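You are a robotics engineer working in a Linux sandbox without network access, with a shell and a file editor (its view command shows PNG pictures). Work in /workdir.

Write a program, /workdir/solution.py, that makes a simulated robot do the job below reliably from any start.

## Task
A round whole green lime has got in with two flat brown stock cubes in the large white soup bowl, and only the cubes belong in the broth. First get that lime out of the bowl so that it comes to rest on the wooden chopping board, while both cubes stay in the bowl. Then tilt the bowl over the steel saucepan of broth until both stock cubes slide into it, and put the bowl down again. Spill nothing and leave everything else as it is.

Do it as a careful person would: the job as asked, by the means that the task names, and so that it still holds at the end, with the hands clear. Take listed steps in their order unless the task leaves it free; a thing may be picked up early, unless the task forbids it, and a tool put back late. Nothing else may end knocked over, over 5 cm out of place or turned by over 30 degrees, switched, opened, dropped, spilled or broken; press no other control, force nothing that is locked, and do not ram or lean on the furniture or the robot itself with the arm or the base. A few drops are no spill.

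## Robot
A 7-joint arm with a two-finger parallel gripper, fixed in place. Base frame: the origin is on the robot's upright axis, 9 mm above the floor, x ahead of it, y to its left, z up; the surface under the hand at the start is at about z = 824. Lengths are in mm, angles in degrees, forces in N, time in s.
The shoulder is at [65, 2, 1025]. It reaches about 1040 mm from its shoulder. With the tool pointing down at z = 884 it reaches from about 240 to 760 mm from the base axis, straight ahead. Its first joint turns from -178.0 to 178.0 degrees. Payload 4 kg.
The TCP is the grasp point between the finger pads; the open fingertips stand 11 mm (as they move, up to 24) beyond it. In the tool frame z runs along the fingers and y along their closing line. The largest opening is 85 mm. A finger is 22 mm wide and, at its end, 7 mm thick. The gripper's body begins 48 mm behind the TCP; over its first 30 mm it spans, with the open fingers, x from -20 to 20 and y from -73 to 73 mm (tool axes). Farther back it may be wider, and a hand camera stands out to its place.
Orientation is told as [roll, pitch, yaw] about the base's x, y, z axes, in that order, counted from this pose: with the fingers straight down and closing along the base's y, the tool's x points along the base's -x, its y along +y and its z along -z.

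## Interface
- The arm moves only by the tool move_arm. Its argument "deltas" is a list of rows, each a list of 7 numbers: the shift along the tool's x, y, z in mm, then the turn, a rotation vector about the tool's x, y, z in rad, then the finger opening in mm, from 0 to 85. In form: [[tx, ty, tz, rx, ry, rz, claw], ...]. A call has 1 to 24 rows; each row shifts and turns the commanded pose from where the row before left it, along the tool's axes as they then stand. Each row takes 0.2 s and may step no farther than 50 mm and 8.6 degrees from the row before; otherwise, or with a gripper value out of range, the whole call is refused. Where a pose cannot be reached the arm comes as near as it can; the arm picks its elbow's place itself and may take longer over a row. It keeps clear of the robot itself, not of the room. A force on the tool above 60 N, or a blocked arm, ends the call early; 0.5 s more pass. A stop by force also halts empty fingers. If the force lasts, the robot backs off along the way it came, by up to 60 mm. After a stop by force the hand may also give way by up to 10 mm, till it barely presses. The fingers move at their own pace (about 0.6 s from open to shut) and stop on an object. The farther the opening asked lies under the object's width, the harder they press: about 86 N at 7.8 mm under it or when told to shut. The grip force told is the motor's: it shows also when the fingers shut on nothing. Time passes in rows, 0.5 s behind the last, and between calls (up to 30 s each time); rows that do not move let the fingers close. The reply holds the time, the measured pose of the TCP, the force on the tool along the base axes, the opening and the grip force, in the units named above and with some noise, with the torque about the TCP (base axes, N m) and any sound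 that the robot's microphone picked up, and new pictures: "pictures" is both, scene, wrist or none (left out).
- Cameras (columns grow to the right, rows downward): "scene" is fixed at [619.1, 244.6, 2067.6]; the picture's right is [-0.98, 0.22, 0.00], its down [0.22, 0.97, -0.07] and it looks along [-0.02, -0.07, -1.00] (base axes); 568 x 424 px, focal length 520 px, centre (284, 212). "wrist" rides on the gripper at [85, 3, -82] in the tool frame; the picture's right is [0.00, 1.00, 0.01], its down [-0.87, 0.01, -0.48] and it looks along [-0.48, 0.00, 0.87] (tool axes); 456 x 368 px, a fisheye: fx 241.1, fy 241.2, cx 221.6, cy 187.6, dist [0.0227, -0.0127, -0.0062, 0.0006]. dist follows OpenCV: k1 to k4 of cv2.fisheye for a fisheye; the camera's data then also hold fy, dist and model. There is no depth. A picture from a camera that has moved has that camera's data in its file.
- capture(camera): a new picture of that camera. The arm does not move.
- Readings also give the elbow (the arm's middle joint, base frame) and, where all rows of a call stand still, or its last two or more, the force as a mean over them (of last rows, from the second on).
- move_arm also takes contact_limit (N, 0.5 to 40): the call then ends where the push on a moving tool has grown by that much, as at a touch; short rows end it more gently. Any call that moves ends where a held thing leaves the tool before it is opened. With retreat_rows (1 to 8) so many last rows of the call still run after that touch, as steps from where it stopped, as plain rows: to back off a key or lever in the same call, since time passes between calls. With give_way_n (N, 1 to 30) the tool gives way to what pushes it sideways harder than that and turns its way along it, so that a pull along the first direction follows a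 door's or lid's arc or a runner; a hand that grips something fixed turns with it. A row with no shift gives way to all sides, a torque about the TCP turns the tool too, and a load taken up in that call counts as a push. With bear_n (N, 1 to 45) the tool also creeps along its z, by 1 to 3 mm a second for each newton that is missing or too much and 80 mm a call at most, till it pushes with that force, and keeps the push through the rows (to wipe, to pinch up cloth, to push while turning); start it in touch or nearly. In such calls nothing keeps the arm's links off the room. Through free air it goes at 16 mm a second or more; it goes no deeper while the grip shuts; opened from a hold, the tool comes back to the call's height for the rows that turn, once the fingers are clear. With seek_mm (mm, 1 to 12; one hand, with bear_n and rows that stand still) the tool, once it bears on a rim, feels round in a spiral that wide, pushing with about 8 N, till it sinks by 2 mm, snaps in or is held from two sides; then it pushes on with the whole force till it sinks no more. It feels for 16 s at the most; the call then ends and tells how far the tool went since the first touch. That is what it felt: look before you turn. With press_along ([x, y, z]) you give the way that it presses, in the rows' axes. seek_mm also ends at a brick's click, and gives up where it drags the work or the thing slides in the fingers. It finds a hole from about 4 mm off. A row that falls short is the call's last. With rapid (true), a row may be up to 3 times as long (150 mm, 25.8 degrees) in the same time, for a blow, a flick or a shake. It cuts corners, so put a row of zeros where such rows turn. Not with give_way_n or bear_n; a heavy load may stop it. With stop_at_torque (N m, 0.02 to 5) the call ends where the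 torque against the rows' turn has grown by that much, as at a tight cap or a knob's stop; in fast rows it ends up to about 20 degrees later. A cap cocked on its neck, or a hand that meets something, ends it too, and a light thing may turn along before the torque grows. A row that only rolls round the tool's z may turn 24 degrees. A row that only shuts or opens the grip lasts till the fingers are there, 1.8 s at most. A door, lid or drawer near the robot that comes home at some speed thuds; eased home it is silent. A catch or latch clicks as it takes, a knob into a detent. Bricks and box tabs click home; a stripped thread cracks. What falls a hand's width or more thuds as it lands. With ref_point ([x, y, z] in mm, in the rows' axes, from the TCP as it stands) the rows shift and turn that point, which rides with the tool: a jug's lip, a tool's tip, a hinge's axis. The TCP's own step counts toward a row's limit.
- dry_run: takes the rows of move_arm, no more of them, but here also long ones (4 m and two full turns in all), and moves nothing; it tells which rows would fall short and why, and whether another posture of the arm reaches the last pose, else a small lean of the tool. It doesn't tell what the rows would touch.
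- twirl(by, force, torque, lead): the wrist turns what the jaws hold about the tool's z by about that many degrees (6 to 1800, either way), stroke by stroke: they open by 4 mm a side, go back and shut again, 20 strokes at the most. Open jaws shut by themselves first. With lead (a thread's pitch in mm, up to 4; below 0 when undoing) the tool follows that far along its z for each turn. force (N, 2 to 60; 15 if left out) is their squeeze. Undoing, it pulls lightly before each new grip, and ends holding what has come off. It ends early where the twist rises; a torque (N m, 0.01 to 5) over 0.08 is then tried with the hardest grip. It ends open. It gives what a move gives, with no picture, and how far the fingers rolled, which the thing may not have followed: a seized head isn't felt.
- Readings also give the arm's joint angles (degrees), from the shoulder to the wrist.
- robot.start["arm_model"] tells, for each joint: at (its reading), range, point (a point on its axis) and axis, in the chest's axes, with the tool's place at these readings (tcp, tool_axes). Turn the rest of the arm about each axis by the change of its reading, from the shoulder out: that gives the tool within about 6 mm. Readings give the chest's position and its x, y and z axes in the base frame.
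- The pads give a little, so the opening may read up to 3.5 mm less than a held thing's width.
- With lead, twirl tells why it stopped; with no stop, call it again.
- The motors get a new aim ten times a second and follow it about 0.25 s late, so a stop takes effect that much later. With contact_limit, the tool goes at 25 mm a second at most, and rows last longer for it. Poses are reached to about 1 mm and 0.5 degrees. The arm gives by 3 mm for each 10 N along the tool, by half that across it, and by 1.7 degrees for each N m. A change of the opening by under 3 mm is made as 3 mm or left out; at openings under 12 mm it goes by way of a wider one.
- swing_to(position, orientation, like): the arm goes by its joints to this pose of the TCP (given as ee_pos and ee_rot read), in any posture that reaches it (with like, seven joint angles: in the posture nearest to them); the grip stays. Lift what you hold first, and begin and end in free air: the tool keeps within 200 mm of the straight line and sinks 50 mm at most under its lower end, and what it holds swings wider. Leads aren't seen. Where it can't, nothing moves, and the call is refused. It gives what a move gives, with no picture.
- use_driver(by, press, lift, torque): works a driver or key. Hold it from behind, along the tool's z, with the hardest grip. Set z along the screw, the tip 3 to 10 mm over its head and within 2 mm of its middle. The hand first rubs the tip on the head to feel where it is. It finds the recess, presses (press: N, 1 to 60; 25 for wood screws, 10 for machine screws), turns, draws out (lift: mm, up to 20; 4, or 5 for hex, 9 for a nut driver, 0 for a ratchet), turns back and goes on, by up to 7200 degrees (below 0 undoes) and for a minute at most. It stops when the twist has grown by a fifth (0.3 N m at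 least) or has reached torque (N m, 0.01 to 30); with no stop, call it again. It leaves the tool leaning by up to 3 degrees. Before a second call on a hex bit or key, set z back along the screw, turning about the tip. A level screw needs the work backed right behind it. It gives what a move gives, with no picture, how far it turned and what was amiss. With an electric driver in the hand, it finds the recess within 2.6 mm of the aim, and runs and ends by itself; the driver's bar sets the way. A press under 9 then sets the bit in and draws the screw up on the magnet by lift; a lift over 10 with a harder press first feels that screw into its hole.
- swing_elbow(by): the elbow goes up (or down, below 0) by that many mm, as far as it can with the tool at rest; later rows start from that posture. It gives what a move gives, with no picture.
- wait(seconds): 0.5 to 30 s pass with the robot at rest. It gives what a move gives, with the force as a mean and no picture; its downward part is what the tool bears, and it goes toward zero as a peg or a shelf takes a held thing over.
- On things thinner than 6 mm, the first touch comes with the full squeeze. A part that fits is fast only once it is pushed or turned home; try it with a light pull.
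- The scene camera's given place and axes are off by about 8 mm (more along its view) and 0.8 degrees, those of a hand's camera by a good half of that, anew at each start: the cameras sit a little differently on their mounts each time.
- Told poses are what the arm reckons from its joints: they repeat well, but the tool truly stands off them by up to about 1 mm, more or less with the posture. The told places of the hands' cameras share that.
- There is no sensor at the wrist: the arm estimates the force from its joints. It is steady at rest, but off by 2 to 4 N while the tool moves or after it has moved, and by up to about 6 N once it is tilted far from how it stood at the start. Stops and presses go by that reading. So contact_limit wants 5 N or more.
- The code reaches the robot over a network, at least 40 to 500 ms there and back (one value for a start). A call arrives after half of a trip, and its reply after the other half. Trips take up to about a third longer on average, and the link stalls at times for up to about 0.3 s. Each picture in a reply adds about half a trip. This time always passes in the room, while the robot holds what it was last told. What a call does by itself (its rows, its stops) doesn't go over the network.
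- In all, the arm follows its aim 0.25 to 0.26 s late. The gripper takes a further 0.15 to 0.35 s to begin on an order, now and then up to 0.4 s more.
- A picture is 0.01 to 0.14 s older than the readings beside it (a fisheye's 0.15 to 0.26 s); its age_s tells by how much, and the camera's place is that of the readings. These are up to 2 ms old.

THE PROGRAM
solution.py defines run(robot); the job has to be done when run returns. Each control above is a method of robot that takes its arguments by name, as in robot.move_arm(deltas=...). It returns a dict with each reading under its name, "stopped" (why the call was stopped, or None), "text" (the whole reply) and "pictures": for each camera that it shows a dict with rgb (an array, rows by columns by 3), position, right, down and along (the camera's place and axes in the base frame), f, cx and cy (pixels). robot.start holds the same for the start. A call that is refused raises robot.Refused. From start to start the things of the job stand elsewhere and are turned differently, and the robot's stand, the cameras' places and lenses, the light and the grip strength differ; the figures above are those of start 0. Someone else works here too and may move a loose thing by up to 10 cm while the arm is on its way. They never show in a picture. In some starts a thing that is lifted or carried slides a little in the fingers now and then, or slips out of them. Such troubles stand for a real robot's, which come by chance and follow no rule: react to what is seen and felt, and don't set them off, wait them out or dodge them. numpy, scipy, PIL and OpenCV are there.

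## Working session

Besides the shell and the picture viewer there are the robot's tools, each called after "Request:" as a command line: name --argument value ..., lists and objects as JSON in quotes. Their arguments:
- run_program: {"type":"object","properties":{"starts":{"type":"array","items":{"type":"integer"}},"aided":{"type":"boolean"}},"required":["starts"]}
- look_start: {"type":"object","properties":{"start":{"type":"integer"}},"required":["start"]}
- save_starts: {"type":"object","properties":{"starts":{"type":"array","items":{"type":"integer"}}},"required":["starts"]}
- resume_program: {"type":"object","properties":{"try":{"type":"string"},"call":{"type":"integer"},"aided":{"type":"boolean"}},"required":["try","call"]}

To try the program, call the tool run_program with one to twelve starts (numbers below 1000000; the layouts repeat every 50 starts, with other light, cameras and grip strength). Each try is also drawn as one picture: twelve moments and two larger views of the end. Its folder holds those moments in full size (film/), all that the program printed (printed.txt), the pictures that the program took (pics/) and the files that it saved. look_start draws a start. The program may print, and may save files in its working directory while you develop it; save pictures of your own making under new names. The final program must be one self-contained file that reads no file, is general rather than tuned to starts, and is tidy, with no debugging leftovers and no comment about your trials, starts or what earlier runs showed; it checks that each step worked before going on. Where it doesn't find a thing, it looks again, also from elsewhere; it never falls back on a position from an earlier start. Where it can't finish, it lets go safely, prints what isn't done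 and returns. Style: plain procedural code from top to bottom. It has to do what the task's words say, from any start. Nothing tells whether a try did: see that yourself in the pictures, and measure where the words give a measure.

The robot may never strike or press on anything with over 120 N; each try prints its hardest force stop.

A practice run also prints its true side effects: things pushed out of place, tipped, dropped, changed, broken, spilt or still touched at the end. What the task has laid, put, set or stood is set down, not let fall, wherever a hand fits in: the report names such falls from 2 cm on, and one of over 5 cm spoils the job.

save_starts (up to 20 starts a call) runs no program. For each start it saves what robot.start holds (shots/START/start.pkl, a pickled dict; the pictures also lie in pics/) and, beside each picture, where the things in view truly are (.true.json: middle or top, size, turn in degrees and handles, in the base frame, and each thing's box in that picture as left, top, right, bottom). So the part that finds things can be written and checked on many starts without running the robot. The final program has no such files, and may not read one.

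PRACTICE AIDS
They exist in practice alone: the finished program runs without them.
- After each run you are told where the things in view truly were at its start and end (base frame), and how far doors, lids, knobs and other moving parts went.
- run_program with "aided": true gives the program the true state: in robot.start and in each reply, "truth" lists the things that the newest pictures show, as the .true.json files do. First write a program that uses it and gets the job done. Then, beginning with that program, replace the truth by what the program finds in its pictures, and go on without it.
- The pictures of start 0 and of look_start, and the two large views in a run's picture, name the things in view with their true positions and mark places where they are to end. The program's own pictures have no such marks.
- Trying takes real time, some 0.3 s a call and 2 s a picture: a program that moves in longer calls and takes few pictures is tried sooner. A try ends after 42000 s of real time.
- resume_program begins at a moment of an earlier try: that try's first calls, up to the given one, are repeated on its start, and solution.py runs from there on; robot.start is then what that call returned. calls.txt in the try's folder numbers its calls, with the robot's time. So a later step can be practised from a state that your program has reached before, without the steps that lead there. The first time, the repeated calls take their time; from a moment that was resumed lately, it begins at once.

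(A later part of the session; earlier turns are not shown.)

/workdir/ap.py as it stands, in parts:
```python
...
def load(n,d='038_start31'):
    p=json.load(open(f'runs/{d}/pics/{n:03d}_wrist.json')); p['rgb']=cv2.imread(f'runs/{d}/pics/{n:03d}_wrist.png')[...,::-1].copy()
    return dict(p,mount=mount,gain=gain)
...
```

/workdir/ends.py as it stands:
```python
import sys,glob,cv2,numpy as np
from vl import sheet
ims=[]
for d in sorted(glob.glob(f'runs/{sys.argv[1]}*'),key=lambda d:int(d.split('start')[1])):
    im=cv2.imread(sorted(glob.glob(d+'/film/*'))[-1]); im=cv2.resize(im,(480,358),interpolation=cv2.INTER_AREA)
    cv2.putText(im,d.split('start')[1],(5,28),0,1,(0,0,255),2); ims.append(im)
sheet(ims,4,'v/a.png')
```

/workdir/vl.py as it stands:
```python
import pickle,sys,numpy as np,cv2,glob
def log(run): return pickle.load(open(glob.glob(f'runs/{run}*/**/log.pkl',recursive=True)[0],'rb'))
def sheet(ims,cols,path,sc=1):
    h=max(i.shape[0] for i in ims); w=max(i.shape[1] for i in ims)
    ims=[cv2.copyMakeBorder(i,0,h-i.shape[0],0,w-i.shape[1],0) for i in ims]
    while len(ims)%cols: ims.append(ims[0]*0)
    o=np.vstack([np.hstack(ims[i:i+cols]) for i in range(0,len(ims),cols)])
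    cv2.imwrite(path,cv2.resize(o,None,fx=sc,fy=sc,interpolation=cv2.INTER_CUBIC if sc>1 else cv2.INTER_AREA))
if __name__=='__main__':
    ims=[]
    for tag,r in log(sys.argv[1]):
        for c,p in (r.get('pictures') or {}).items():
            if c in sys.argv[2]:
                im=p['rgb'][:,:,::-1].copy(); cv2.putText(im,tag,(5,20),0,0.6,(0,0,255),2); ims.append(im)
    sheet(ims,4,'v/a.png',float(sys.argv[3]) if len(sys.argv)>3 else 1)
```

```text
truly, at the end (base frame, mm): lime middle [608.0, -70.0, 906.0], turned -100.0 degrees; chopping board top [689.0, 65.0, 882.0], turned -89.0 degrees; soup bowl middle [420.0, 136.0, 894.0], turned -85.0 degrees; saucepan middle [615.0, 475.0, 917.0], turned 87.0 degrees; spring onion leaf middle [660.0, 5.0, 890.0], turned to -0.0 degrees (shut -70.0, open 70.0); spring onion leaf middle [677.0, 10.0, 892.0], turned to -0.0 degrees (shut -70.0, open 70.0); spring onion leaf middle [634.0, 18.0, 887.0], turned to 0.0 degrees (shut -70.0, open 70.0); spring onion leaf middle [667.0, 11.0, 885.0], turned to -0.0 degrees (shut -70.0, open 70.0); spring onion leaf middle [642.0, 24.0, 886.0], turned to 0.0 degrees (shut -70.0, open 70.0); lemongrass stalk middle [551.0, -191.0, 866.0], turned 17.0 degrees; spring onion leaf middle [678.0, 36.0, 886.0], turned to -0.0 degrees (shut -70.0, open 70.0); lemongrass stalk middle [558.0, -236.0, 866.0], turned 8.0 degrees; oak chopping board middle [689.0, 65.0, 872.0], turned -89.0 degrees; lime half middle [794.0, 71.0, 924.0], turned -89.0 degrees; garlic clove middle [741.0, -265.0, 874.0], turned -123.0 degrees; small garnish bowl middle [602.0, -319.0, 879.0], turned -88.0 degrees
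truly, parts that move: spring onion leaf turns from -70 (shut) to 70 (open) degrees: 0 at the start, 0 to 0 on the way, 0 at the end; spring onion leaf turns from -70 (shut) to 70 (open) degrees: 0 at the start, 0 to 0 on the way, 0 at the end; spring onion leaf turns from -70 (shut) to 70 (open) degrees: -0.1 at the start, -0.1 to -0 on the way, -0 at the end; spring onion leaf turns from -70 (shut) to 70 (open) degrees: -0 at the start, -0 to -0 on the way, -0 at the end; spring onion leaf turns from -70 (shut) to 70 (open) degrees: 0 at the start, 0 to 0 on the way, -0 at the end; spring onion leaf turns from -70 (shut) to 70 (open) degrees: -0 at the start, -0 to -0 on the way, -0 at the end; four zone key slides from 0 (shut) to 1 (open) mm: -0 at the start, -0 to -0 on the way, -0 at the end; top utensil unit drawer slides from 0 (shut) to 452 (open) mm: 0 at the start, 0 to 0 on the way, 0 at the end

start 48: the program ran to its end; ended at 158 s after 58 calls; force stops 0; side effects: none; picture: runs/045_start48/film.png
truly, at the start (base frame, mm): lime middle [402.0, 81.0, 870.0], turned -90.0 degrees; chopping board top [683.0, 20.0, 855.0], turned -90.0 degrees; soup bowl middle [401.0, 103.0, 867.0], turned -89.0 degrees; saucepan middle [570.0, 466.0, 889.0], turned 110.0 degrees; stock cube middle [418.0, 107.0, 848.0], turned -91.0 degrees; stock cube middle [383.0, 106.0, 848.0], turned -88.0 degrees; four zone key middle [306.0, 358.0, 839.0], slid to -0.0 (shut 0.0, open 1.0); three zone key middle [306.0, 400.0, 839.0], slid to -0.0 (shut 0.0, open 1.0); two zone key middle [305.0, 442.0, 839.0], slid to -0.0 (shut 0.0, open 1.0); spring onion middle [570.0, 92.0, 863.0], turned -90.0 degrees; teaspoon middle [632.0, 178.0, 862.0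], turned -10.0 degrees; one zone key middle [304.0, 484.0, 839.0], slid to -0.0 (shut 0.0, open 1.0); spring onion middle [608.0, 74.0, 863.0], turned -91.0 degrees
truly, at the end (base frame, mm): lime middle [603.0, -119.0, 877.0], turned -104.0 degrees; chopping board top [683.0, 20.0, 855.0], turned -90.0 degrees; soup bowl middle [406.0, 101.0, 867.0], turned -88.0 degrees; saucepan middle [570.0, 466.0, 889.0], turned 110.0 degrees; spring onion leaf middle [653.0, -38.0, 863.0], turned to -0.0 degrees (shut -70.0, open 70.0); spring onion leaf middle [670.0, -34.0, 865.0], turned to 0.0 degrees (shut -70.0, open 70.0); spring onion leaf middle [660.0, -32.0, 858.0], turned to 0.0 degrees (shut -70.0, open 70.0); spring onion leaf middle [627.0, -25.0, 860.0], turned to 0.0 degrees (shut -70.0, open 70.0); lemongrass stalk middle [542.0, -225.0, 839.0], turned -24.0 degrees; spring onion leaf middle [635.0, -19.0, 859.0], turned to 0.0 degrees (shut -70.0, open 70.0); spring onion leaf middle [671.0, -8.0, 859.0], turned to 0.0 degrees (shut -70.0, open 70.0); lemongrass stalk middle [542.0, -273.0, 839.0], turned -14.0 degrees; garlic clove middle [715.0, -295.0, 847.0], turned -124.0 degrees; garlic clove middle [765.0, -277.0, 849.0], turned -69.0 degrees; small garnish bowl middle [578.0, -347.0, 852.0], turned -89.0 degrees; side plate middle [741.0, -297.0, 844.0], turned -89.0 degrees
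truly, parts that move: four zone key slides from 0 (shut) to 1 (open) mm: -0 at the start, -0 to -0 on the way, -0 at the end; three zone key slides from 0 (shut) to 1 (open) mm: -0 at the start, -0 to -0 on the way, -0 at the end; two zone key slides from 0 (shut) to 1 (open) mm: -0 at the start, -0 to -0 on the way, -0 at the end; one zone key slides from 0 (shut) to 1 (open) mm: -0 at the start, -0 to -0 on the way, -0 at the end; spring onion leaf turns from -70 (shut) to 70 (open) degrees: 0 at the start, 0 to 0 on the way, 0 at the end; spring onion leaf turns from -70 (shut) to 70 (open) degrees: 0 at the start, 0 to 0 on the way, 0 at the end; spring onion leaf turns from -70 (shut) to 70 (open) degrees: -0.1 at the start, -0.1 to -0 on the way, -0 at the end; spring onion leaf turns from -70 (shut) to 70 (open) degrees: 0 at the start, 0 to 0 on the way, 0 at the end

start 49: the program ran to its end; ended at 167 s after 61 calls; force stops 0; side effects: none; picture: runs/045_start49/film.png
truly, at the start (base frame, mm): lime middle [371.0, 40.0, 865.0], turned -96.0 degrees; chopping board top [633.0, -44.0, 850.0], turned -105.0 degrees; soup bowl middle [372.0, 62.0, 861.0], turned -94.0 degrees; saucepan middle [548.0, 350.0, 883.0], turned 147.0 degrees; stock cube middle [389.0, 63.0, 842.0], turned -95.0 degrees; stock cube middle [356.0, 65.0, 842.0], turned -94.0 degrees; four zone key middle [303.0, 321.0, 834.0], slid to -0.0 (shut 0.0, open 1.0); three zone key middle [306.0, 362.0, 834.0], slid to -0.0 (shut 0.0, open 1.0); two zone key middle [309.0, 404.0, 834.0], slid to -0.0 (shut 0.0, open 1.0); one zone key middle [312.0, 445.0, 834.0], slid to -0.0 (shut 0.0, open 1.0); plus key middle [316.0, 509.0, 834.0], slid to -0.0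 (shut 0.0, open 1.0); minus key middle [319.0, 550.0, 834.0], slid to -0.0 (shut 0.0, open 1.0)
truly, at the end (base frame, mm): lime middle [663.0, -189.0, 872.0], turned -108.0 degrees; chopping board top [633.0, -44.0, 850.0], turned -105.0 degrees; soup bowl middle [379.0, 57.0, 861.0], turned -96.0 degrees; saucepan middle [548.0, 350.0, 883.0], turned 147.0 degrees; lime half middle [732.0, -68.0, 890.0], turned -106.0 degrees; spring onion leaf middle [606.0, -92.0, 859.0], turned to -0.0 degrees (shut -70.0, open 70.0); spring onion leaf middle [589.0, -91.0, 858.0], turned to -0.0 degrees (shut -70.0, open 70.0); spring onion leaf middle [597.0, -88.0, 852.0], turned to -0.0 degrees (shut -70.0, open 70.0); garlic clove middle [696.0, -344.0, 843.0], turned -74.0 degrees; garlic clove middle [645.0, -357.0, 843.0], turned -129.0 degrees; spring onion leaf middle [614.0, -68.0, 854.0], turned to -0.0 degrees (shut -70.0, open 70.0); glass citrus juicer middle [725.0, -72.0, 873.0], turned 116.0 degrees; side plate middle [670.0, -361.0, 839.0], turned -94.0 degrees; spring onion leaf middle [568.0, -73.0, 854.0], turned to 0.0 degrees (shut -70.0, open 70.0); spring onion leaf middle [578.0, -69.0, 853.0], turned to 0.0 degrees (shut -70.0, open 70.0); garlic clove middle [681.0, -377.0, 843.0], turned 36.0 degrees
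truly, parts that move: four zone key slides from 0 (shut) to 1 (open) mm: -0 at the start, -0 to -0 on the way, -0 at the end; three zone key slides from 0 (shut) to 1 (open) mm: -0 at the start, -0 to -0 on the way, -0 at the end; two zone key slides from 0 (shut) to 1 (open) mm: -0 at the start, -0 to -0 on the way, -0 at the end; one zone key slides from 0 (shut) to 1 (open) mm: -0 at the start, -0 to -0 on the way, -0 at the end; plus key slides from 0 (shut) to 1 (open) mm: -0 at the start, -0 to -0 on the way, -0 at the end; minus key slides from 0 (shut) to 1 (open) mm: -0 at the start, -0 to -0 on the way, -0 at the end; spring onion leaf turns from -70 (shut) to 70 (open) degrees: 0 at the start, 0 to 0 on the way, 0 at the end; spring onion leaf turns from -70 (shut) to 70 (open) degrees: 0 at the start, 0 to 0 on the way, 0 at the end

start 238: the program ran to its end; ended at 151 s after 58 calls; force stops 0; side effects: none; picture: runs/045_start238/film.png
truly, at the start (base frame, mm): lime middle [386.0, 126.0, 877.0], turned -90.0 degrees; chopping board top [638.0, 44.0, 859.0], turned -85.0 degrees; soup bowl middle [387.0, 147.0, 870.0], turned -93.0 degrees; saucepan middle [589.0, 512.0, 892.0], turned 87.0 degrees; stock cube middle [403.0, 147.0, 852.0], turned -93.0 degrees; stock cube middle [372.0, 148.0, 852.0], turned -93.0 degrees; spring onion middle [520.0, 104.0, 867.0], turned -85.0 degrees; spring onion middle [559.0, 90.0, 867.0], turned -85.0 degrees; teaspoon middle [573.0, 194.0, 866.0], turned -4.0 degrees; spring onion leaf middle [587.0, -6.0, 863.0], turned to 0.0 degrees (shut -70.0, open 70.0); ginger piece middle [622.0, 128.0, 871.0], turned -85.0 degrees; spring onion leaf middle [595.0, 1.0, 862.0],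 turned to 0.0 degrees (shut -70.0, open 70.0); spring onion leaf middle [614.0, -16.0, 867.0], turned to -0.0 degrees (shut -70.0, open 70.0); spring onion leaf middle [628.0, 15.0, 863.0], turned to 0.0 degrees (shut -70.0, open 70.0); spring onion leaf middle [620.0, -10.0, 862.0], turned to -0.0 degrees (shut -70.0, open 70.0); spring onion leaf middle [630.0, -11.0, 868.0], turned to -0.0 degrees (shut -70.0, open 70.0)
truly, at the end (base frame, mm): lime middle [711.0, -77.0, 882.0], turned -91.0 degrees; chopping board top [638.0, 44.0, 859.0], turned -85.0 degrees; soup bowl middle [391.0, 146.0, 870.0], turned -94.0 degrees; saucepan middle [589.0, 512.0, 892.0], turned 87.0 degrees; spring onion leaf middle [630.0, -11.0, 868.0], turned to 0.0 degrees (shut -70.0, open 70.0); spring onion leaf middle [613.0, -16.0, 867.0], turned to 0.0 degrees (shut -70.0, open 70.0); lime half middle [739.0, 56.0, 900.0], turned -86.0 degrees; spring onion leaf middle [620.0, -10.0, 862.0], turned to 0.0 degrees (shut -70.0, open 70.0); spring onion leaf middle [628.0, 15.0, 863.0], turned to 0.0 degrees (shut -70.0, open 70.0); garlic clove middle [719.0, -254.0, 852.0], turned -73.0 degrees; spring onion leaf middle [587.0, -6.0, 863.0], turned to 0.0 degrees (shut -70.0, open 70.0); spring onion leaf middle [595.0, 1.0, 862.0], turned to 0.0 degrees (shut -70.0, open 70.0); glass citrus juicer middle [733.0, 50.0, 883.0], turned 136.0 degrees; garlic clove middle [669.0, -268.0, 852.0], turned -128.0 degrees; side plate middle [693.0, -271.0, 848.0], turned -93.0 degrees; garlic clove middle [705.0, -287.0, 852.0], turned 37.0 degrees
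truly, parts that move: spring onion leaf turns from -70 (shut) to 70 (open) degrees: 0 at the start, 0 to 0 on the way, 0 at the end; spring onion leaf turns from -70 (shut) to 70 (open) degrees: 0 at the start, 0 to 0 on the way, 0 at the end; spring onion leaf turns from -70 (shut) to 70 (open) degrees: -0 at the start, -0 to -0 on the way, 0 at the end; spring onion leaf turns from -70 (shut) to 70 (open) degrees: 0 at the start, 0 to 0 on the way, 0 at the end; spring onion leaf turns from -70 (shut) to 70 (open) degrees: -0 at the start, -0 to -0 on the way, 0 at the end; spring onion leaf turns from -70 (shut) to 70 (open) degrees: -0 at the start, -0 to -0 on the way, 0 at the end; four zone key slides from 0 (shut) to 1 (open) mm: -0 at the start, -0 to -0 on the way, -0 at the end; top utensil unit drawer slides from 0 (shut) to 439 (open) mm: 0 at the start, 0 to 0 on the way, 0 at the end

start 305: the program ran to its end; ended at 171 s after 65 calls; force stops 0; side effects: none; picture: runs/045_start305/film.png
truly, at the start (base frame, mm): lime middle [358.0, 129.0, 868.0], turned -87.0 degrees; chopping board top [634.0, 60.0, 854.0], turned -80.0 degrees; soup bowl middle [358.0, 145.0, 865.0], turned -89.0 degrees; saucepan middle [496.0, 408.0, 887.0], turned 155.0 degrees; stock cube middle [371.0, 156.0, 847.0], turned -96.0 degrees; stock cube middle [345.0, 156.0, 847.0], turned -78.0 degrees; spring onion middle [511.0, 109.0, 862.0], turned -80.0 degrees; spring onion middle [551.0, 98.0, 862.0], turned -80.0 degrees; lemongrass stalk middle [451.0, -143.0, 838.0], turned -12.0 degrees; spring onion leaf middle [589.0, 6.0, 858.0], turned to 0.0 degrees (shut -70.0, open 70.0); spring onion leaf middle [595.0, 14.0, 857.0],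 turned to -0.0 degrees (shut -70.0, open 70.0); spring onion leaf middle [616.0, -2.0, 862.0], turned to -0.0 degrees (shut -70.0, open 70.0); spring onion leaf middle [621.0, 5.0, 857.0], turned to -0.0 degrees (shut -70.0, open 70.0); spring onion leaf middle [631.0, 5.0, 863.0], turned to -0.0 degrees (shut -70.0, open 70.0); spring onion leaf middle [628.0, 31.0, 858.0], turned to 0.0 degrees (shut -70.0, open 70.0); ginger piece middle [610.0, 142.0, 866.0], turned -80.0 degrees
truly, at the end (base frame, mm): lime middle [726.0, -52.0, 877.0], turned -92.0 degrees; chopping board top [634.0, 60.0, 854.0], turned -80.0 degrees; soup bowl middle [365.0, 144.0, 865.0], turned -97.0 degrees; saucepan middle [496.0, 408.0, 887.0], turned 155.0 degrees; lime half middle [734.0, 82.0, 895.0], turned -80.0 degrees; spring onion leaf middle [631.0, 5.0, 863.0], turned to 0.0 degrees (shut -70.0, open 70.0); spring onion leaf middle [616.0, -2.0, 862.0], turned to 0.0 degrees (shut -70.0, open 70.0); spring onion leaf middle [621.0, 5.0, 857.0], turned to 0.0 degrees (shut -70.0, open 70.0); garlic clove middle [715.0, -234.0, 847.0], turned -69.0 degrees; glass citrus juicer middle [729.0, 75.0, 878.0], turned 141.0 degrees; spring onion leaf middle [628.0, 31.0, 858.0], turned to 0.0 degrees (shut -70.0, open 70.0); spring onion leaf middle [589.0, 6.0, 858.0], turned to 0.0 degrees (shut -70.0, open 70.0); spring onion leaf middle [595.0, 14.0, 857.0], turned to -0.0 degrees (shut -70.0, open 70.0); garlic clove middle [666.0, -251.0, 847.0], turned -124.0 degrees; side plate middle [691.0, -253.0, 843.0], turned -89.0 degrees; garlic clove middle [703.0, -268.0, 847.0], turned 41.0 degrees
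truly, parts that move: spring onion leaf turns from -70 (shut) to 70 (open) degrees: 0 at the start, 0 to 0 on the way, 0 at the end; spring onion leaf turns from -70 (shut) to 70 (open) degrees: -0 at the start, -0 to -0 on the way, -0 at the end; spring onion leaf turns from -70 (shut) to 70 (open) degrees: -0 at the start, -0 to -0 on the way, 0 at the end; spring onion leaf turns from -70 (shut) to 70 (open) degrees: -0 at the start, -0 to -0 on the way, 0 at the end; spring onion leaf turns from -70 (shut) to 70 (open) degrees: -0 at the start, -0 to -0 on the way, 0 at the end; spring onion leaf turns from -70 (shut) to 70 (open) degrees: 0 at the start, 0 to 0 on the way, 0 at the end; four zone key slides from 0 (shut) to 1 (open) mm: -0 at the start, -0 to -0 on the way, -0 at the end; top utensil unit drawer slides from 0 (shut) to 439 (open) mm: 0 at the start, 0 to 0 on the way, 0 at the end

start 417: the program ran to its end; ended at 169 s after 62 calls; force stops 0; side effects: none; picture: runs/045_start417/film.png
truly, at the start (base frame, mm): lime middle [380.0, 125.0, 870.0], turned -94.0 degrees; chopping board top [644.0, 45.0, 861.0], turned -90.0 degrees; soup bowl middle [375.0, 141.0, 872.0], turned -91.0 degrees; saucepan middle [606.0, 523.0, 894.0], turned 81.0 degrees; stock cube middle [389.0, 153.0, 853.0], turned -104.0 degrees; stock cube middle [361.0, 151.0, 853.0], turned -74.0 degrees; spring onion middle [530.0, 117.0, 868.0], turned -90.0 degrees; spring onion middle [568.0, 99.0, 868.0], turned -91.0 degrees; spring onion leaf middle [588.0, 0.0, 865.0], turned to 0.0 degrees (shut -70.0, open 70.0); spring onion leaf middle [596.0, 7.0, 864.0], turned to 0.0 degrees (shut -70.0, open 70.0); spring onion leaf middle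 [614.0, -13.0, 868.0], turned to -0.1 degrees (shut -70.0, open 70.0); spring onion leaf middle [621.0, -7.0, 863.0], turned to -0.1 degrees (shut -70.0, open 70.0); spring onion leaf middle [631.0, -9.0, 870.0], turned to -0.1 degrees (shut -70.0, open 70.0); spring onion leaf middle [632.0, 17.0, 865.0], turned to 0.1 degrees (shut -70.0, open 70.0); teaspoon middle [593.0, 203.0, 867.0], turned -10.0 degrees; ginger piece middle [635.0, 132.0, 871.0], turned -90.0 degrees
truly, at the end (base frame, mm): lime middle [710.0, -90.0, 882.0], turned -90.0 degrees; chopping board top [644.0, 45.0, 861.0], turned -90.0 degrees; soup bowl middle [377.0, 141.0, 872.0], turned -88.0 degrees; saucepan middle [606.0, 523.0, 894.0], turned 81.0 degrees; lime half middle [748.0, 48.0, 901.0], turned -91.0 degrees; spring onion leaf middle [631.0, -9.0, 870.0], turned to -0.0 degrees (shut -70.0, open 70.0); garlic clove middle [723.0, -256.0, 853.0], turned -71.0 degrees; spring onion leaf middle [614.0, -13.0, 868.0], turned to -0.0 degrees (shut -70.0, open 70.0); spring onion leaf middle [621.0, -7.0, 863.0], turned to -0.0 degrees (shut -70.0, open 70.0); garlic clove middle [673.0, -272.0, 853.0], turned -126.0 degrees; side plate middle [698.0, -275.0, 849.0], turned -91.0 degrees; glass citrus juicer middle [741.0, 43.0, 884.0], turned 131.0 degrees; spring onion leaf middle [632.0, 17.0, 864.0], turned to 0.0 degrees (shut -70.0, open 70.0); garlic clove middle [710.0, -290.0, 853.0], turned 39.0 degrees; spring onion leaf middle [588.0, 0.0, 865.0], turned to 0.0 degrees (shut -70.0, open 70.0); spring onion leaf middle [596.0, 7.0, 864.0], turned to 0.0 degrees (shut -70.0, open 70.0)
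truly, parts that move: spring onion leaf turns from -70 (shut) to 70 (open) degrees: 0 at the start, 0 to 0 on the way, 0 at the end; spring onion leaf turns from -70 (shut) to 70 (open) degrees: 0 at the start, 0 to 0 on the way, 0 at the end; spring onion leaf turns from -70 (shut) to 70 (open) degrees: -0.1 at the start, -0.1 to -0 on the way, -0 at the end; spring onion leaf turns from -70 (shut) to 70 (open) degrees: -0.1 at the start, -0.1 to -0 on the way, -0 at the end; spring onion leaf turns from -70 (shut) to 70 (open) degrees: -0.1 at the start, -0.1 to -0 on the way, -0 at the end; spring onion leaf turns from -70 (shut) to 70 (open) degrees: 0.1 at the start, 0 to 0.1 on the way, 0 at the end; top utensil unit drawer slides from 0 (shut) to 445 (open) mm: 0 at the start, 0 to 0 on the way, 0 at the end; four zone key slides from 0 (shut) to 1 (open) mm: -0 at the start, -0 to -0 on the way, -0 at the end

start 513: the program ran to its end; ended at 169 s after 64 calls; force stops 0; side effects: none; picture: runs/045_start513/film.png
truly, at the start (base frame, mm): lime middle [367.0, 136.0, 864.0], turned -86.0 degrees; chopping board top [651.0, 92.0, 847.0], turned -96.0 degrees; soup bowl middle [365.0, 159.0, 858.0], turned -86.0 degrees; saucepan middle [568.0, 551.0, 880.0], turned 88.0 degrees; stock cube middle [382.0, 162.0, 840.0], turned -87.0 degrees; stock cube middle [349.0, 159.0, 840.0], turned -85.0 degrees; lemongrass stalk middle [505.0, -142.0, 831.0], turned -3.0 degrees; spring onion leaf middle [593.0, 53.0, 851.0], turned to 0.0 degrees (shut -70.0, open 70.0); spring onion leaf middle [601.0, 59.0, 850.0], turned to 0.0 degrees (shut -70.0, open 70.0); spring onion leaf middle [616.0, 38.0, 855.0], turned to -0.0 degrees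 (shut -70.0, open 70.0); lemongrass stalk middle [498.0, -192.0, 831.0], turned -9.0 degrees; spring onion middle [547.0, 174.0, 855.0], turned -96.0 degrees; spring onion leaf middle [633.0, 40.0, 857.0], turned to -0.0 degrees (shut -70.0, open 70.0); spring onion leaf middle [624.0, 43.0, 850.0], turned to -0.0 degrees (shut -70.0, open 70.0); spring onion middle [582.0, 152.0, 855.0], turned -96.0 degrees
truly, at the end (base frame, mm): lime middle [705.0, -39.0, 869.0], turned -91.0 degrees; chopping board top [651.0, 92.0, 847.0], turned -96.0 degrees; soup bowl middle [369.0, 160.0, 858.0], turned -87.0 degrees; saucepan middle [568.0, 551.0, 880.0], turned 88.0 degrees; lime half middle [753.0, 85.0, 888.0], turned -97.0 degrees; spring onion leaf middle [633.0, 40.0, 857.0], turned to -0.0 degrees (shut -70.0, open 70.0); spring onion leaf middle [616.0, 38.0, 855.0], turned to -0.0 degrees (shut -70.0, open 70.0); spring onion leaf middle [624.0, 43.0, 850.0], turned to -0.0 degrees (shut -70.0, open 70.0); garlic clove middle [742.0, -199.0, 841.0], turned -66.0 degrees; spring onion leaf middle [637.0, 66.0, 851.0], turned to -0.0 degrees (shut -70.0, open 70.0); glass citrus juicer middle [746.0, 80.0, 871.0], turned 125.0 degrees; garlic clove middle [693.0, -220.0, 839.0], turned -121.0 degrees; spring onion leaf middle [593.0, 53.0, 851.0], turned to -0.0 degrees (shut -70.0, open 70.0); spring onion leaf middle [601.0, 59.0, 850.0], turned to 0.0 degrees (shut -70.0, open 70.0); side plate middle [718.0, -220.0, 836.0], turned -86.0 degrees; garlic clove middle [731.0, -234.0, 840.0], turned 44.0 degrees
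truly, parts that move: spring onion leaf turns from -70 (shut) to 70 (open) degrees: 0 at the start, 0 to 0 on the way, -0 at the end; spring onion leaf turns from -70 (shut) to 70 (open) degrees: 0 at the start, 0 to 0 on the way, 0 at the end; spring onion leaf turns from -70 (shut) to 70 (open) degrees: -0 at the start, -0 to -0 on the way, -0 at the end; spring onion leaf turns from -70 (shut) to 70 (open) degrees: -0 at the start, -0 to -0 on the way, -0 at the end; spring onion leaf turns from -70 (shut) to 70 (open) degrees: -0 at the start, -0 to -0 on the way, -0 at the end; spring onion leaf turns from -70 (shut) to 70 (open) degrees: -0 at the start, -0 to -0 on the way, -0 at the end; four zone key slides from 0 (shut) to 1 (open) mm: -0 at the start, -0 to -0 on the way, -0 at the end; top utensil unit drawer slides from 0 (shut) to 438 (open) mm: 0 at the start, 0 to 0 on the way, 0 at the end

start 600: the program ran to its end; ended at 156 s after 57 calls; force stops 0; side effects: none; picture: runs/045_start600/film.png
truly, at the start (base frame, mm): lime middle [424.0, 26.0, 856.0], turned -93.0 degrees; chopping board top [684.0, -53.0, 845.0], turned -96.0 degrees; soup bowl middle [424.0, 44.0, 856.0], turned -96.0 degrees; saucepan middle [677.0, 340.0, 878.0], turned 102.0 degrees; stock cube middle [439.0, 52.0, 837.0], turned -105.0 degrees; stock cube middle [409.0, 54.0, 837.0], turned -88.0 degrees; four zone key middle [360.0, 306.0, 829.0], slid to -0.0 (shut 0.0, open 1.0); spring onion middle [580.0, 29.0, 852.0], turned -96.0 degrees; three zone key middle [364.0, 347.0, 829.0], slid to -0.0 (shut 0.0, open 1.0); spring onion middle [615.0, 7.0, 852.0], turned -96.0 degrees
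truly, at the end (base frame, mm): lime middle [590.0, -188.0, 867.0], turned -107.0 degrees; chopping board top [684.0, -53.0, 845.0], turned -96.0 degrees; soup bowl middle [428.0, 39.0, 856.0], turned -91.0 degrees; saucepan middle [677.0, 340.0, 878.0], turned 102.0 degrees; spring onion leaf middle [649.0, -107.0, 853.0], turned to -0.0 degrees (shut -70.0, open 70.0); spring onion leaf middle [666.0, -105.0, 854.0], turned to -0.0 degrees (shut -70.0, open 70.0); spring onion leaf middle [656.0, -102.0, 847.0], turned to -0.0 degrees (shut -70.0, open 70.0); spring onion leaf middle [625.0, -92.0, 849.0], turned to 0.0 degrees (shut -70.0, open 70.0); spring onion leaf middle [633.0, -86.0, 848.0], turned to 0.0 degrees (shut -70.0, open 70.0); lemongrass stalk middle [500.0, -288.0, 829.0], turned 17.0 degrees; lemongrass stalk middle [519.0, -340.0, 829.0], turned 3.0 degrees; spring onion leaf middle [669.0, -79.0, 849.0], turned to -0.0 degrees (shut -70.0, open 70.0); garlic clove middle [687.0, -384.0, 837.0], turned -131.0 degrees; small garnish bowl middle [546.0, -420.0, 841.0], turned -96.0 degrees; garlic clove middle [739.0, -372.0, 837.0], turned -76.0 degrees; side plate middle [712.0, -389.0, 834.0], turned -96.0 degrees
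truly, parts that move: four zone key slides from 0 (shut) to 1 (open) mm: -0 at the start, -0 to -0 on the way, -0 at the end; three zone key slides from 0 (shut) to 1 (open) mm: -0 at the start, -0 to -0 on the way, -0 at the end; spring onion leaf turns from -70 (shut) to 70 (open) degrees: 0 at the start, 0 to 0 on the way, 0 at the end; spring onion leaf turns from -70 (shut) to 70 (open) degrees: 0 at the start, 0 to 0 on the way, 0 at the end; spring onion leaf turns from -70 (shut) to 70 (open) degrees: -0.1 at the start, -0.1 to -0 on the way, -0 at the end; spring onion leaf turns from -70 (shut) to 70 (open) degrees: -0 at the start, -0 to -0 on the way, -0 at the end; spring onion leaf turns from -70 (shut) to 70 (open) degrees: 0 at the start, 0 to 0 on the way, -0 at the end; spring onion leaf turns from -70 (shut) to 70 (open) degrees: -0.1 at the start, -0.1 to -0 on the way, -0 at the end

start 734: the program ran to its end; ended at 143 s after 58 calls; force stops 0; side effects: none; picture: runs/045_start734/film.png
truly, at the start (base frame, mm): lime middle [355.0, 162.0, 887.0], turned -85.0 degrees; chopping board top [618.0, 113.0, 871.0], turned -74.0 degrees; soup bowl middle [352.0, 182.0, 883.0], turned -86.0 degrees; saucepan middle [501.0, 449.0, 905.0], turned 172.0 degrees; stock cube middle [368.0, 186.0, 864.0], turned -87.0 degrees; stock cube middle [336.0, 183.0, 864.0], turned -85.0 degrees; spring onion middle [489.0, 151.0, 879.0], turned -74.0 degrees; spring onion middle [531.0, 144.0, 879.0], turned -75.0 degrees; teaspoon middle [526.0, 251.0, 878.0], turned 6.0 degrees; spring onion leaf middle [577.0, 54.0, 876.0], turned to 0.0 degrees (shut -70.0, open 70.0); spring onion leaf middle [583.0, 63.0, 875.0], turned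 to 0.0 degrees (shut -70.0, open 70.0); ginger piece middle [587.0, 194.0, 883.0], turned -74.0 degrees; spring onion leaf middle [606.0, 49.0, 879.0], turned to -0.1 degrees (shut -70.0, open 70.0); spring onion leaf middle [615.0, 83.0, 875.0], turned to 0.0 degrees (shut -70.0, open 70.0); spring onion leaf middle [611.0, 56.0, 874.0], turned to -0.1 degrees (shut -70.0, open 70.0); spring onion leaf middle [621.0, 57.0, 881.0], turned to -0.1 degrees (shut -70.0, open 70.0)
truly, at the end (base frame, mm): lime middle [724.0, 21.0, 894.0], turned -80.0 degrees; chopping board top [618.0, 113.0, 871.0], turned -74.0 degrees; soup bowl middle [355.0, 182.0, 883.0], turned -77.0 degrees; saucepan middle [501.0, 449.0, 905.0], turned 172.0 degrees; lime half middle [718.0, 145.0, 913.0], turned -75.0 degrees; spring onion leaf middle [621.0, 57.0, 881.0], turned to -0.0 degrees (shut -70.0, open 70.0); spring onion leaf middle [606.0, 49.0, 879.0], turned to -0.0 degrees (shut -70.0, open 70.0); spring onion leaf middle [611.0, 56.0, 874.0], turned to -0.0 degrees (shut -70.0, open 70.0); spring onion leaf middle [615.0, 83.0, 875.0], turned to -0.0 degrees (shut -70.0, open 70.0); glass citrus juicer middle [713.0, 138.0, 895.0], turned 147.0 degrees; spring onion leaf middle [577.0, 54.0, 876.0], turned to 0.0 degrees (shut -70.0, open 70.0); spring onion leaf middle [583.0, 63.0, 875.0], turned to 0.0 degrees (shut -70.0, open 70.0); garlic clove middle [735.0, -184.0, 864.0], turned -66.0 degrees; oak chopping board middle [618.0, 113.0, 861.0], turned -74.0 degrees; garlic clove middle [685.0, -204.0, 864.0], turned -121.0 degrees; side plate middle [711.0, -205.0, 860.0], turned -86.0 degrees
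truly, parts that move: spring onion leaf turns from -70 (shut) to 70 (open) degrees: 0 at the start, 0 to 0 on the way, 0 at the end; spring onion leaf turns from -70 (shut) to 70 (open) degrees: 0 at the start, 0 to 0 on the way, 0 at the end; spring onion leaf turns from -70 (shut) to 70 (open) degrees: -0.1 at the start, -0.1 to -0 on the way, -0 at the end; spring onion leaf turns from -70 (shut) to 70 (open) degrees: 0 at the start, 0 to 0 on the way, -0 at the end; spring onion leaf turns from -70 (shut) to 70 (open) degrees: -0.1 at the start, -0.1 to -0 on the way, -0 at the end; spring onion leaf turns from -70 (shut) to 70 (open) degrees: -0.1 at the start, -0.1 to -0 on the way, -0 at the end; four zone key slides from 0 (shut) to 1 (open) mm: -0 at the start, -0 to -0 on the way, -0 at the end; three zone key slides from 0 (shut) to 1 (open) mm: -0 at the start, -0 to -0 on the way, -0 at the end
```

```bash
cd /workdir && python3 ends.py 045 && wc -c runs/045_*/printed.txt | tail -1 && cat > pours.py <<'E'
import sys,glob,json,cv2,numpy as np
from vl import sheet
ims=[]
for d in sorted(glob.glob(f'runs/{sys.argv[1]}*'),key=lambda d:int(d.split('start')[1])):
    F=sorted(glob.glob(d+'/pics/*_wrist.json')); J=[json.load(open(f)) for f in F]
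    k=int(np.argmin([j['right'][2] for j in J]))
    for i in (k-3,k,k+3):
        im=cv2.imread(F[i][:-4]+'png'); cv2.putText(im,d.split('start')[1],(5,30),0,1.1,(0,0,255),2); ims.append(im)
sheet(ims,6,'v/b.png',0.66)
E
python3 pours.py 045
```

```text
0 total
```

View /workdir/v/a.png

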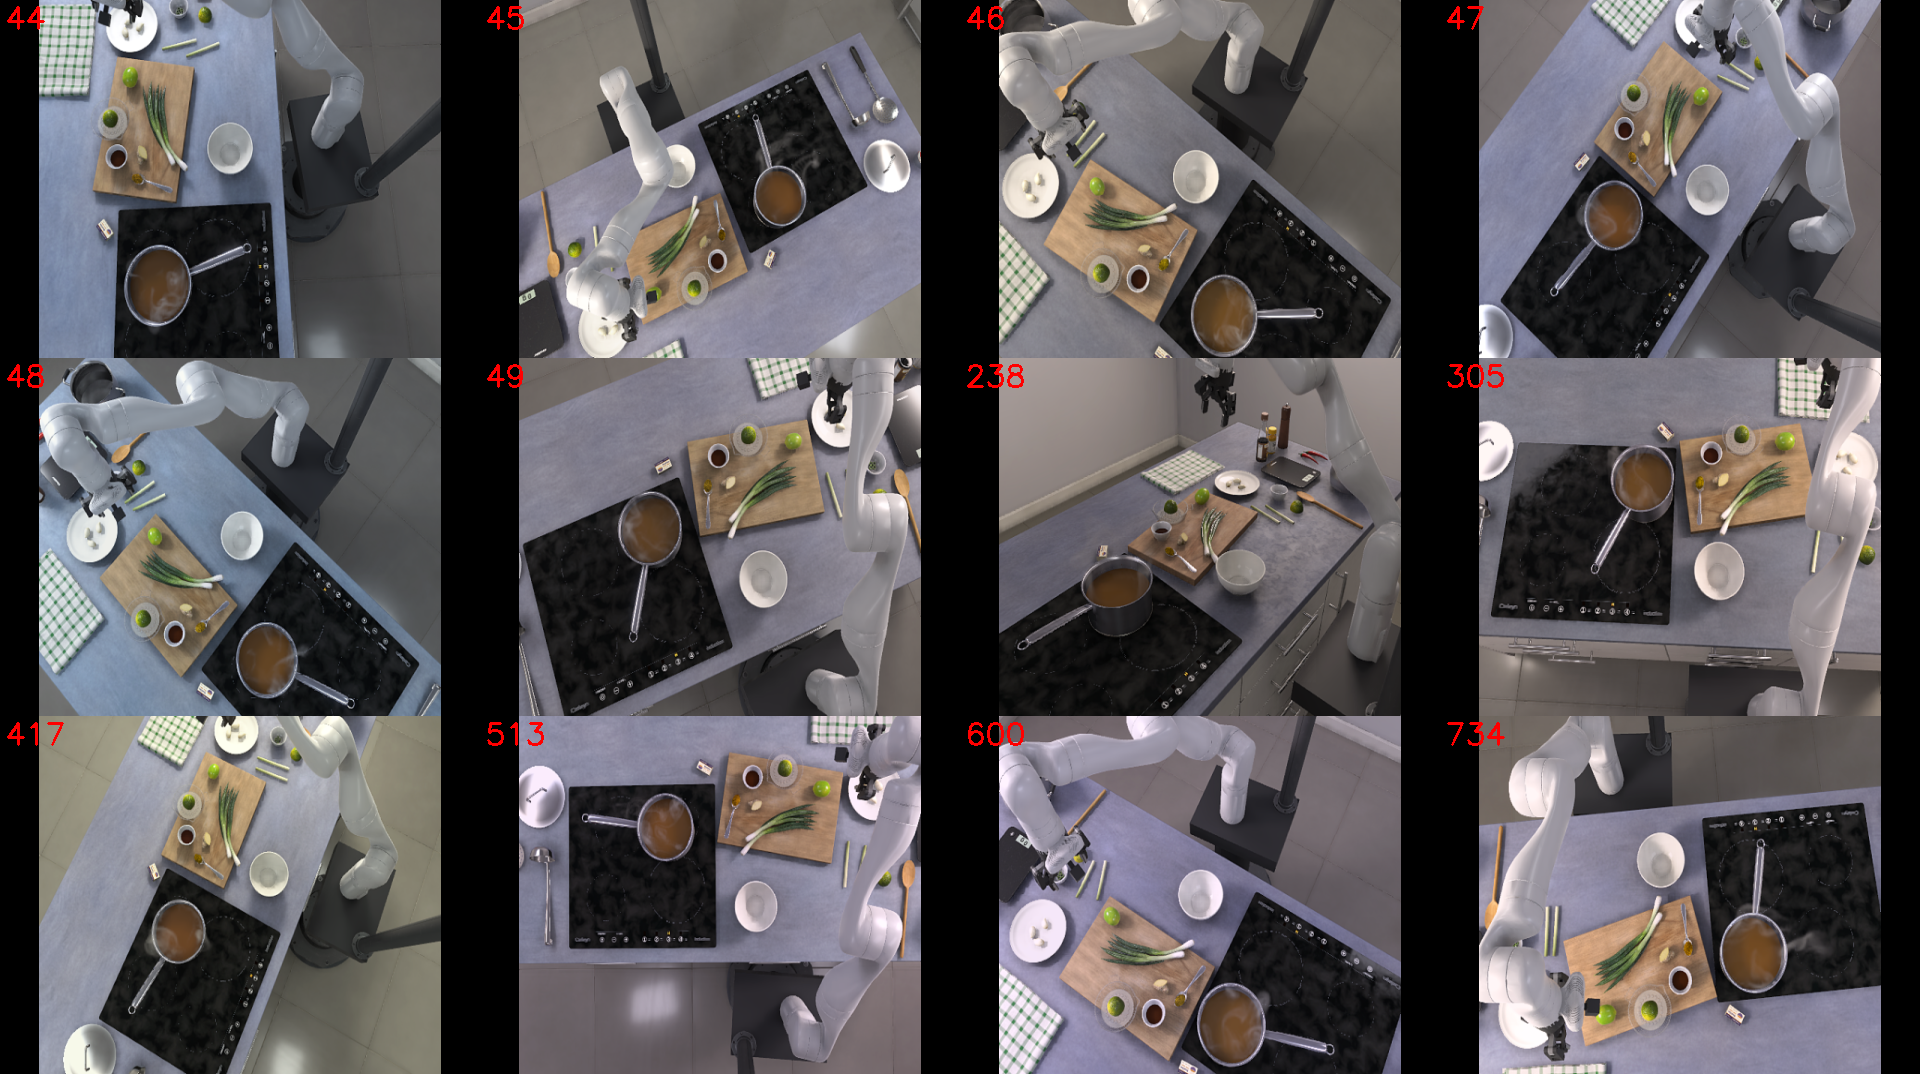

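View /workdir/v/b.png

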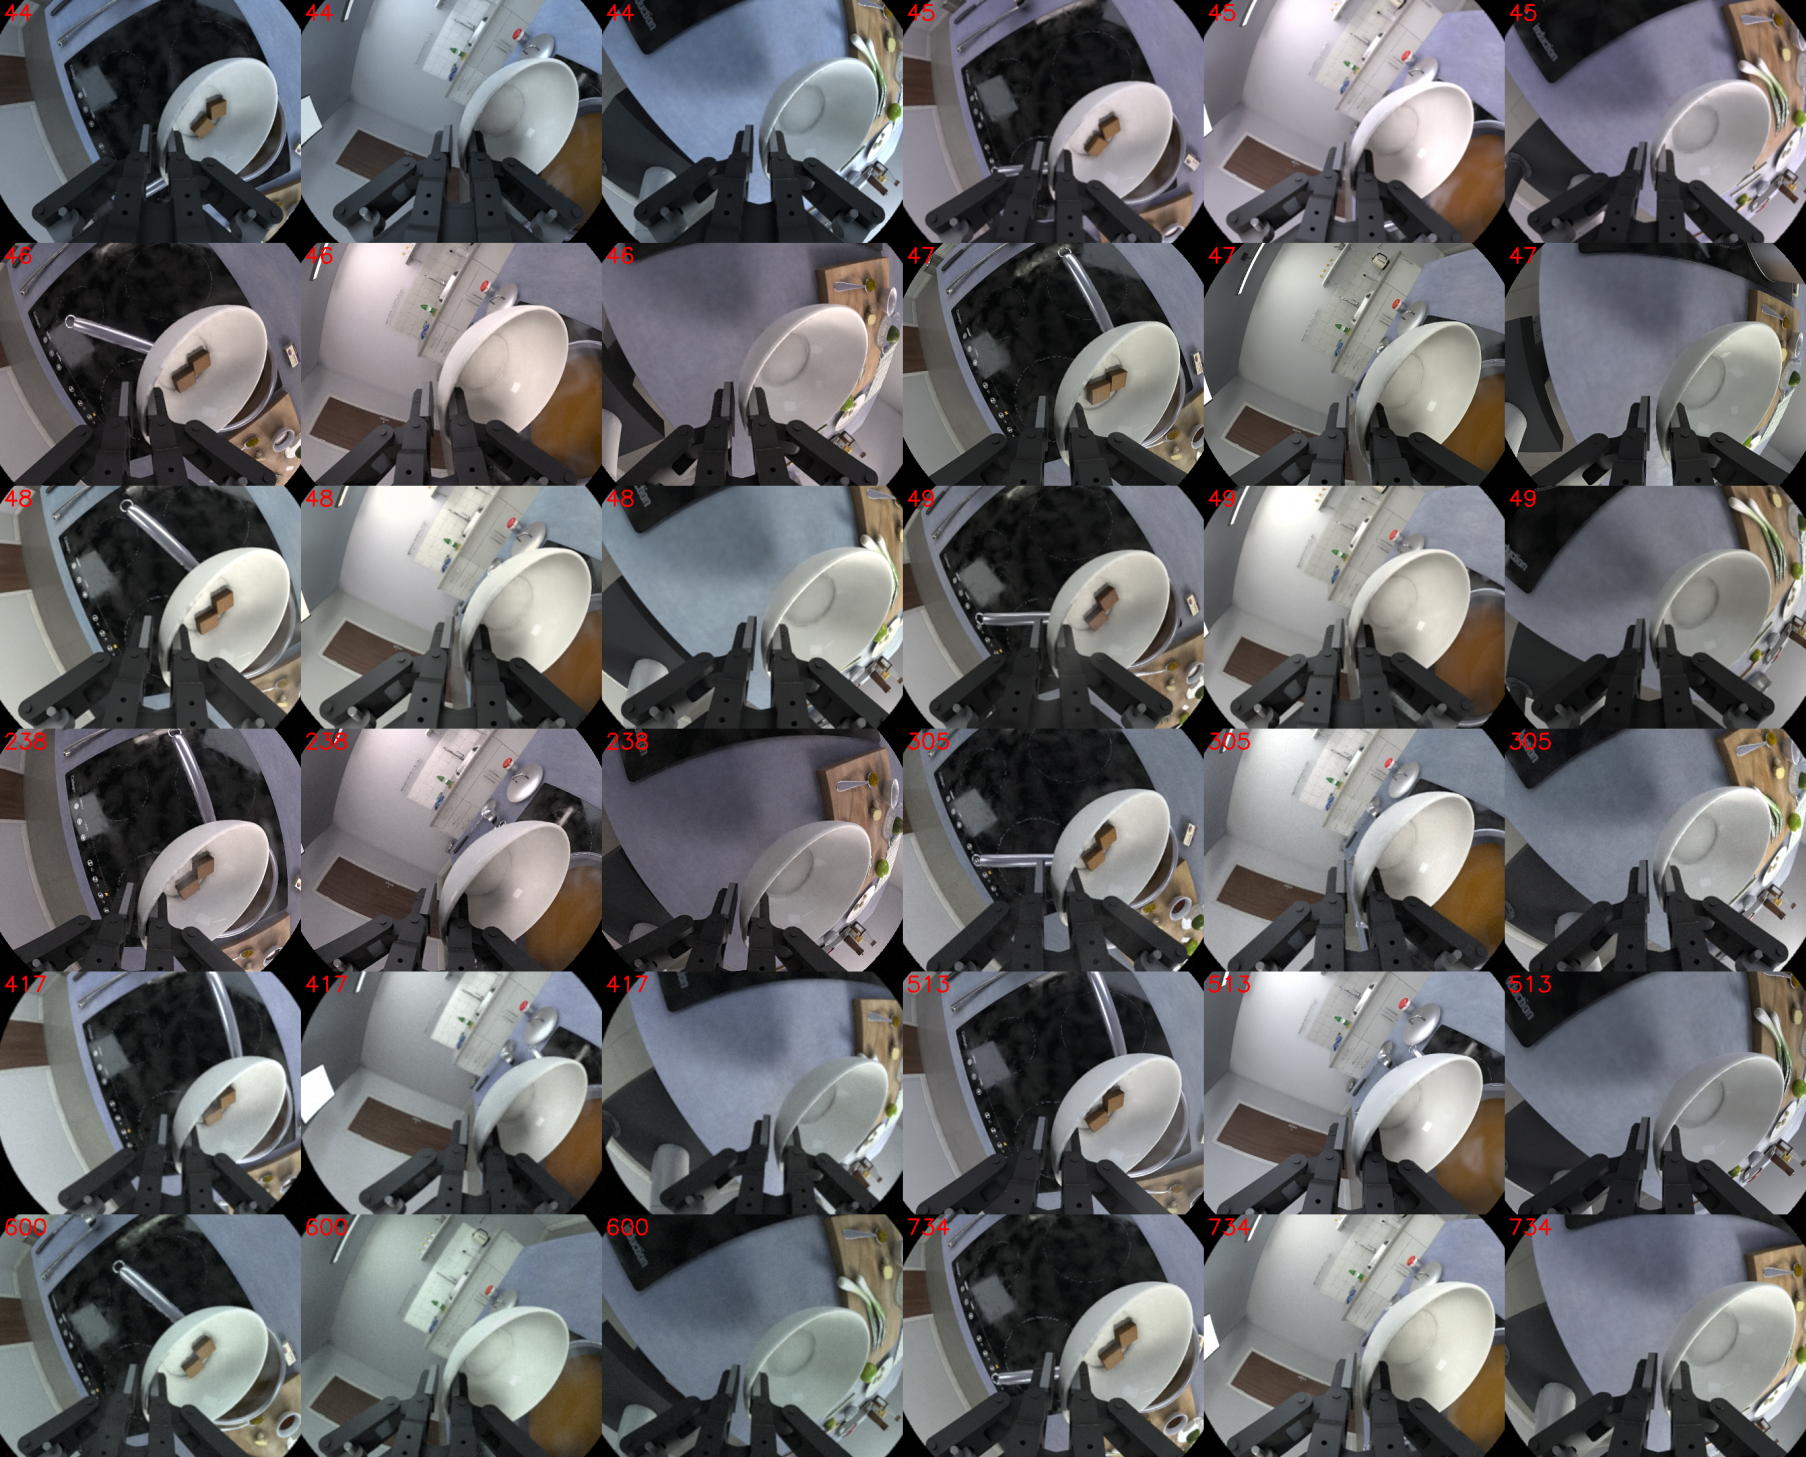

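Request:
save_starts --starts '[1201,1202,1203,1204,1206,1207,1208,1209,1210,1211,1212,1214,1215,1216,1218,1219,1220,1221,1222,1223]'

```text
shots/1201: start.pkl, pics/000_scene.true.json, pics/000_wrist.true.json
shots/1202: start.pkl, pics/000_scene.true.json, pics/000_wrist.true.json
shots/1203: start.pkl, pics/000_scene.true.json, pics/000_wrist.true.json
shots/1204: start.pkl, pics/000_scene.true.json, pics/000_wrist.true.json
shots/1206: start.pkl, pics/000_scene.true.json, pics/000_wrist.true.json
shots/1207: start.pkl, pics/000_scene.true.json, pics/000_wrist.true.json
shots/1208: start.pkl, pics/000_scene.true.json, pics/000_wrist.true.json
shots/1209: start.pkl, pics/000_scene.true.json, pics/000_wrist.true.json
shots/1210: start.pkl, pics/000_scene.true.json, pics/000_wrist.true.json
shots/1211: start.pkl, pics/000_scene.true.json, pics/000_wrist.true.json
shots/1212: start.pkl, pics/000_scene.true.json, pics/000_wrist.true.json
shots/1214: start.pkl, pics/000_scene.true.json, pics/000_wrist.true.json
shots/1215: start.pkl, pics/000_scene.true.json, pics/000_wrist.true.json
shots/1216: start.pkl, pics/000_scene.true.json, pics/000_wrist.true.json
shots/1218: start.pkl, pics/000_scene.true.json, pics/000_wrist.true.json
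shots/1219: start.pkl, pics/000_scene.true.json, pics/000_wrist.true.json
shots/1220: start.pkl, pics/000_scene.true.json, pics/000_wrist.true.json
shots/1221: start.pkl, pics/000_scene.true.json, pics/000_wrist.true.json
shots/1222: start.pkl, pics/000_scene.true.json, pics/000_wrist.true.json
shots/1223: start.pkl, pics/000_scene.true.json, pics/000_wrist.true.json
```

Request:
save_starts --starts '[91224,91225,91226,91227,91228,91229,91230,91231,91232,91233,91235,91236,91237,91239,91240,91241,91242,91243,91244,91245]'

```text
shots/91224: start.pkl, pics/000_scene.true.json, pics/000_wrist.true.json
shots/91225: start.pkl, pics/000_scene.true.json, pics/000_wrist.true.json
shots/91226: start.pkl, pics/000_scene.true.json, pics/000_wrist.true.json
shots/91227: start.pkl, pics/000_scene.true.json, pics/000_wrist.true.json
shots/91228: start.pkl, pics/000_scene.true.json, pics/000_wrist.true.json
shots/91229: start.pkl, pics/000_scene.true.json, pics/000_wrist.true.json
shots/91230: start.pkl, pics/000_scene.true.json, pics/000_wrist.true.json
shots/91231: start.pkl, pics/000_scene.true.json, pics/000_wrist.true.json
shots/91232: start.pkl, pics/000_scene.true.json, pics/000_wrist.true.json
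shots/91233: start.pkl, pics/000_scene.true.json, pics/000_wrist.true.json
shots/91235: start.pkl, pics/000_scene.true.json, pics/000_wrist.true.json
shots/91236: start.pkl, pics/000_scene.true.json, pics/000_wrist.true.json
shots/91237: start.pkl, pics/000_scene.true.json, pics/000_wrist.true.json
shots/91239: start.pkl, pics/000_scene.true.json, pics/000_wrist.true.json
shots/91240: start.pkl, pics/000_scene.true.json, pics/000_wrist.true.json
shots/91241: start.pkl, pics/000_scene.true.json, pics/000_wrist.true.json
shots/91242: start.pkl, pics/000_scene.true.json, pics/000_wrist.true.json
shots/91243: start.pkl, pics/000_scene.true.json, pics/000_wrist.true.json
shots/91244: start.pkl, pics/000_scene.true.json, pics/000_wrist.true.json
shots/91245: start.pkl, pics/000_scene.true.json, pics/000_wrist.true.json
```

```bash
cd /workdir && cat > cams.py <<'E'
import glob,pickle,json,numpy as np
S={}
for f in glob.glob('shots/*/start.pkl'):
    s=pickle.load(open(f,'rb')); p=s['pictures']['scene']; S[int(f.split('/')[1])]=(p['position'],p['along'],'saved')
for f in glob.glob('runs/*/pics/000_scene.json'):
    p=json.load(open(f)); S[int(f.split('/')[1].split('start')[1])]=(p['position'],p['along'],'run')
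print(len(S))
for k in sorted(S):
    p,a,t=S[k]; tilt=np.degrees(np.arccos(min(1,-a[2])))
    if tilt>22: print(k,np.round(p),'%.0f'%tilt,t)
E
python3 cams.py
```

```text
120
11 [ 836.  396. 2036.] 25 run
13 [ -36.  825. 1826.] 40 run
17 [ 860.  382. 2037.] 25 run
22 [ 152.  464. 2004.] 22 run
26 [ 423. -710. 1521.] 62 run
29 [  92.  400. 2046.] 23 run
52 [ 755.  433. 2006.] 24 run
54 [ 845.  424. 2112.] 22 run
55 [ 662.  470. 2014.] 23 run
56 [ 291. -204. 2077.] 25 run
63 [1055.  706. 1820.] 43 run
114 [ 872.  468. 2068.] 26 run
155 [ 700.  423. 2016.] 22 run
238 [-111.  932. 1600.] 56 run
600 [ 885.  275. 1997.] 24 run
1203 [ 822.  392. 2114.] 23 saved
1204 [ 892.  356. 2105.] 23 saved
1210 [ 522. -727. 2036.] 24 saved
1216 [ 840.  466. 2032.] 26 saved
1220 [ 448. -106. 2027.] 23 saved
91242 [ 717.  516. 2036.] 24 saved
91243 [  62.  869. 1785.] 41 saved
```

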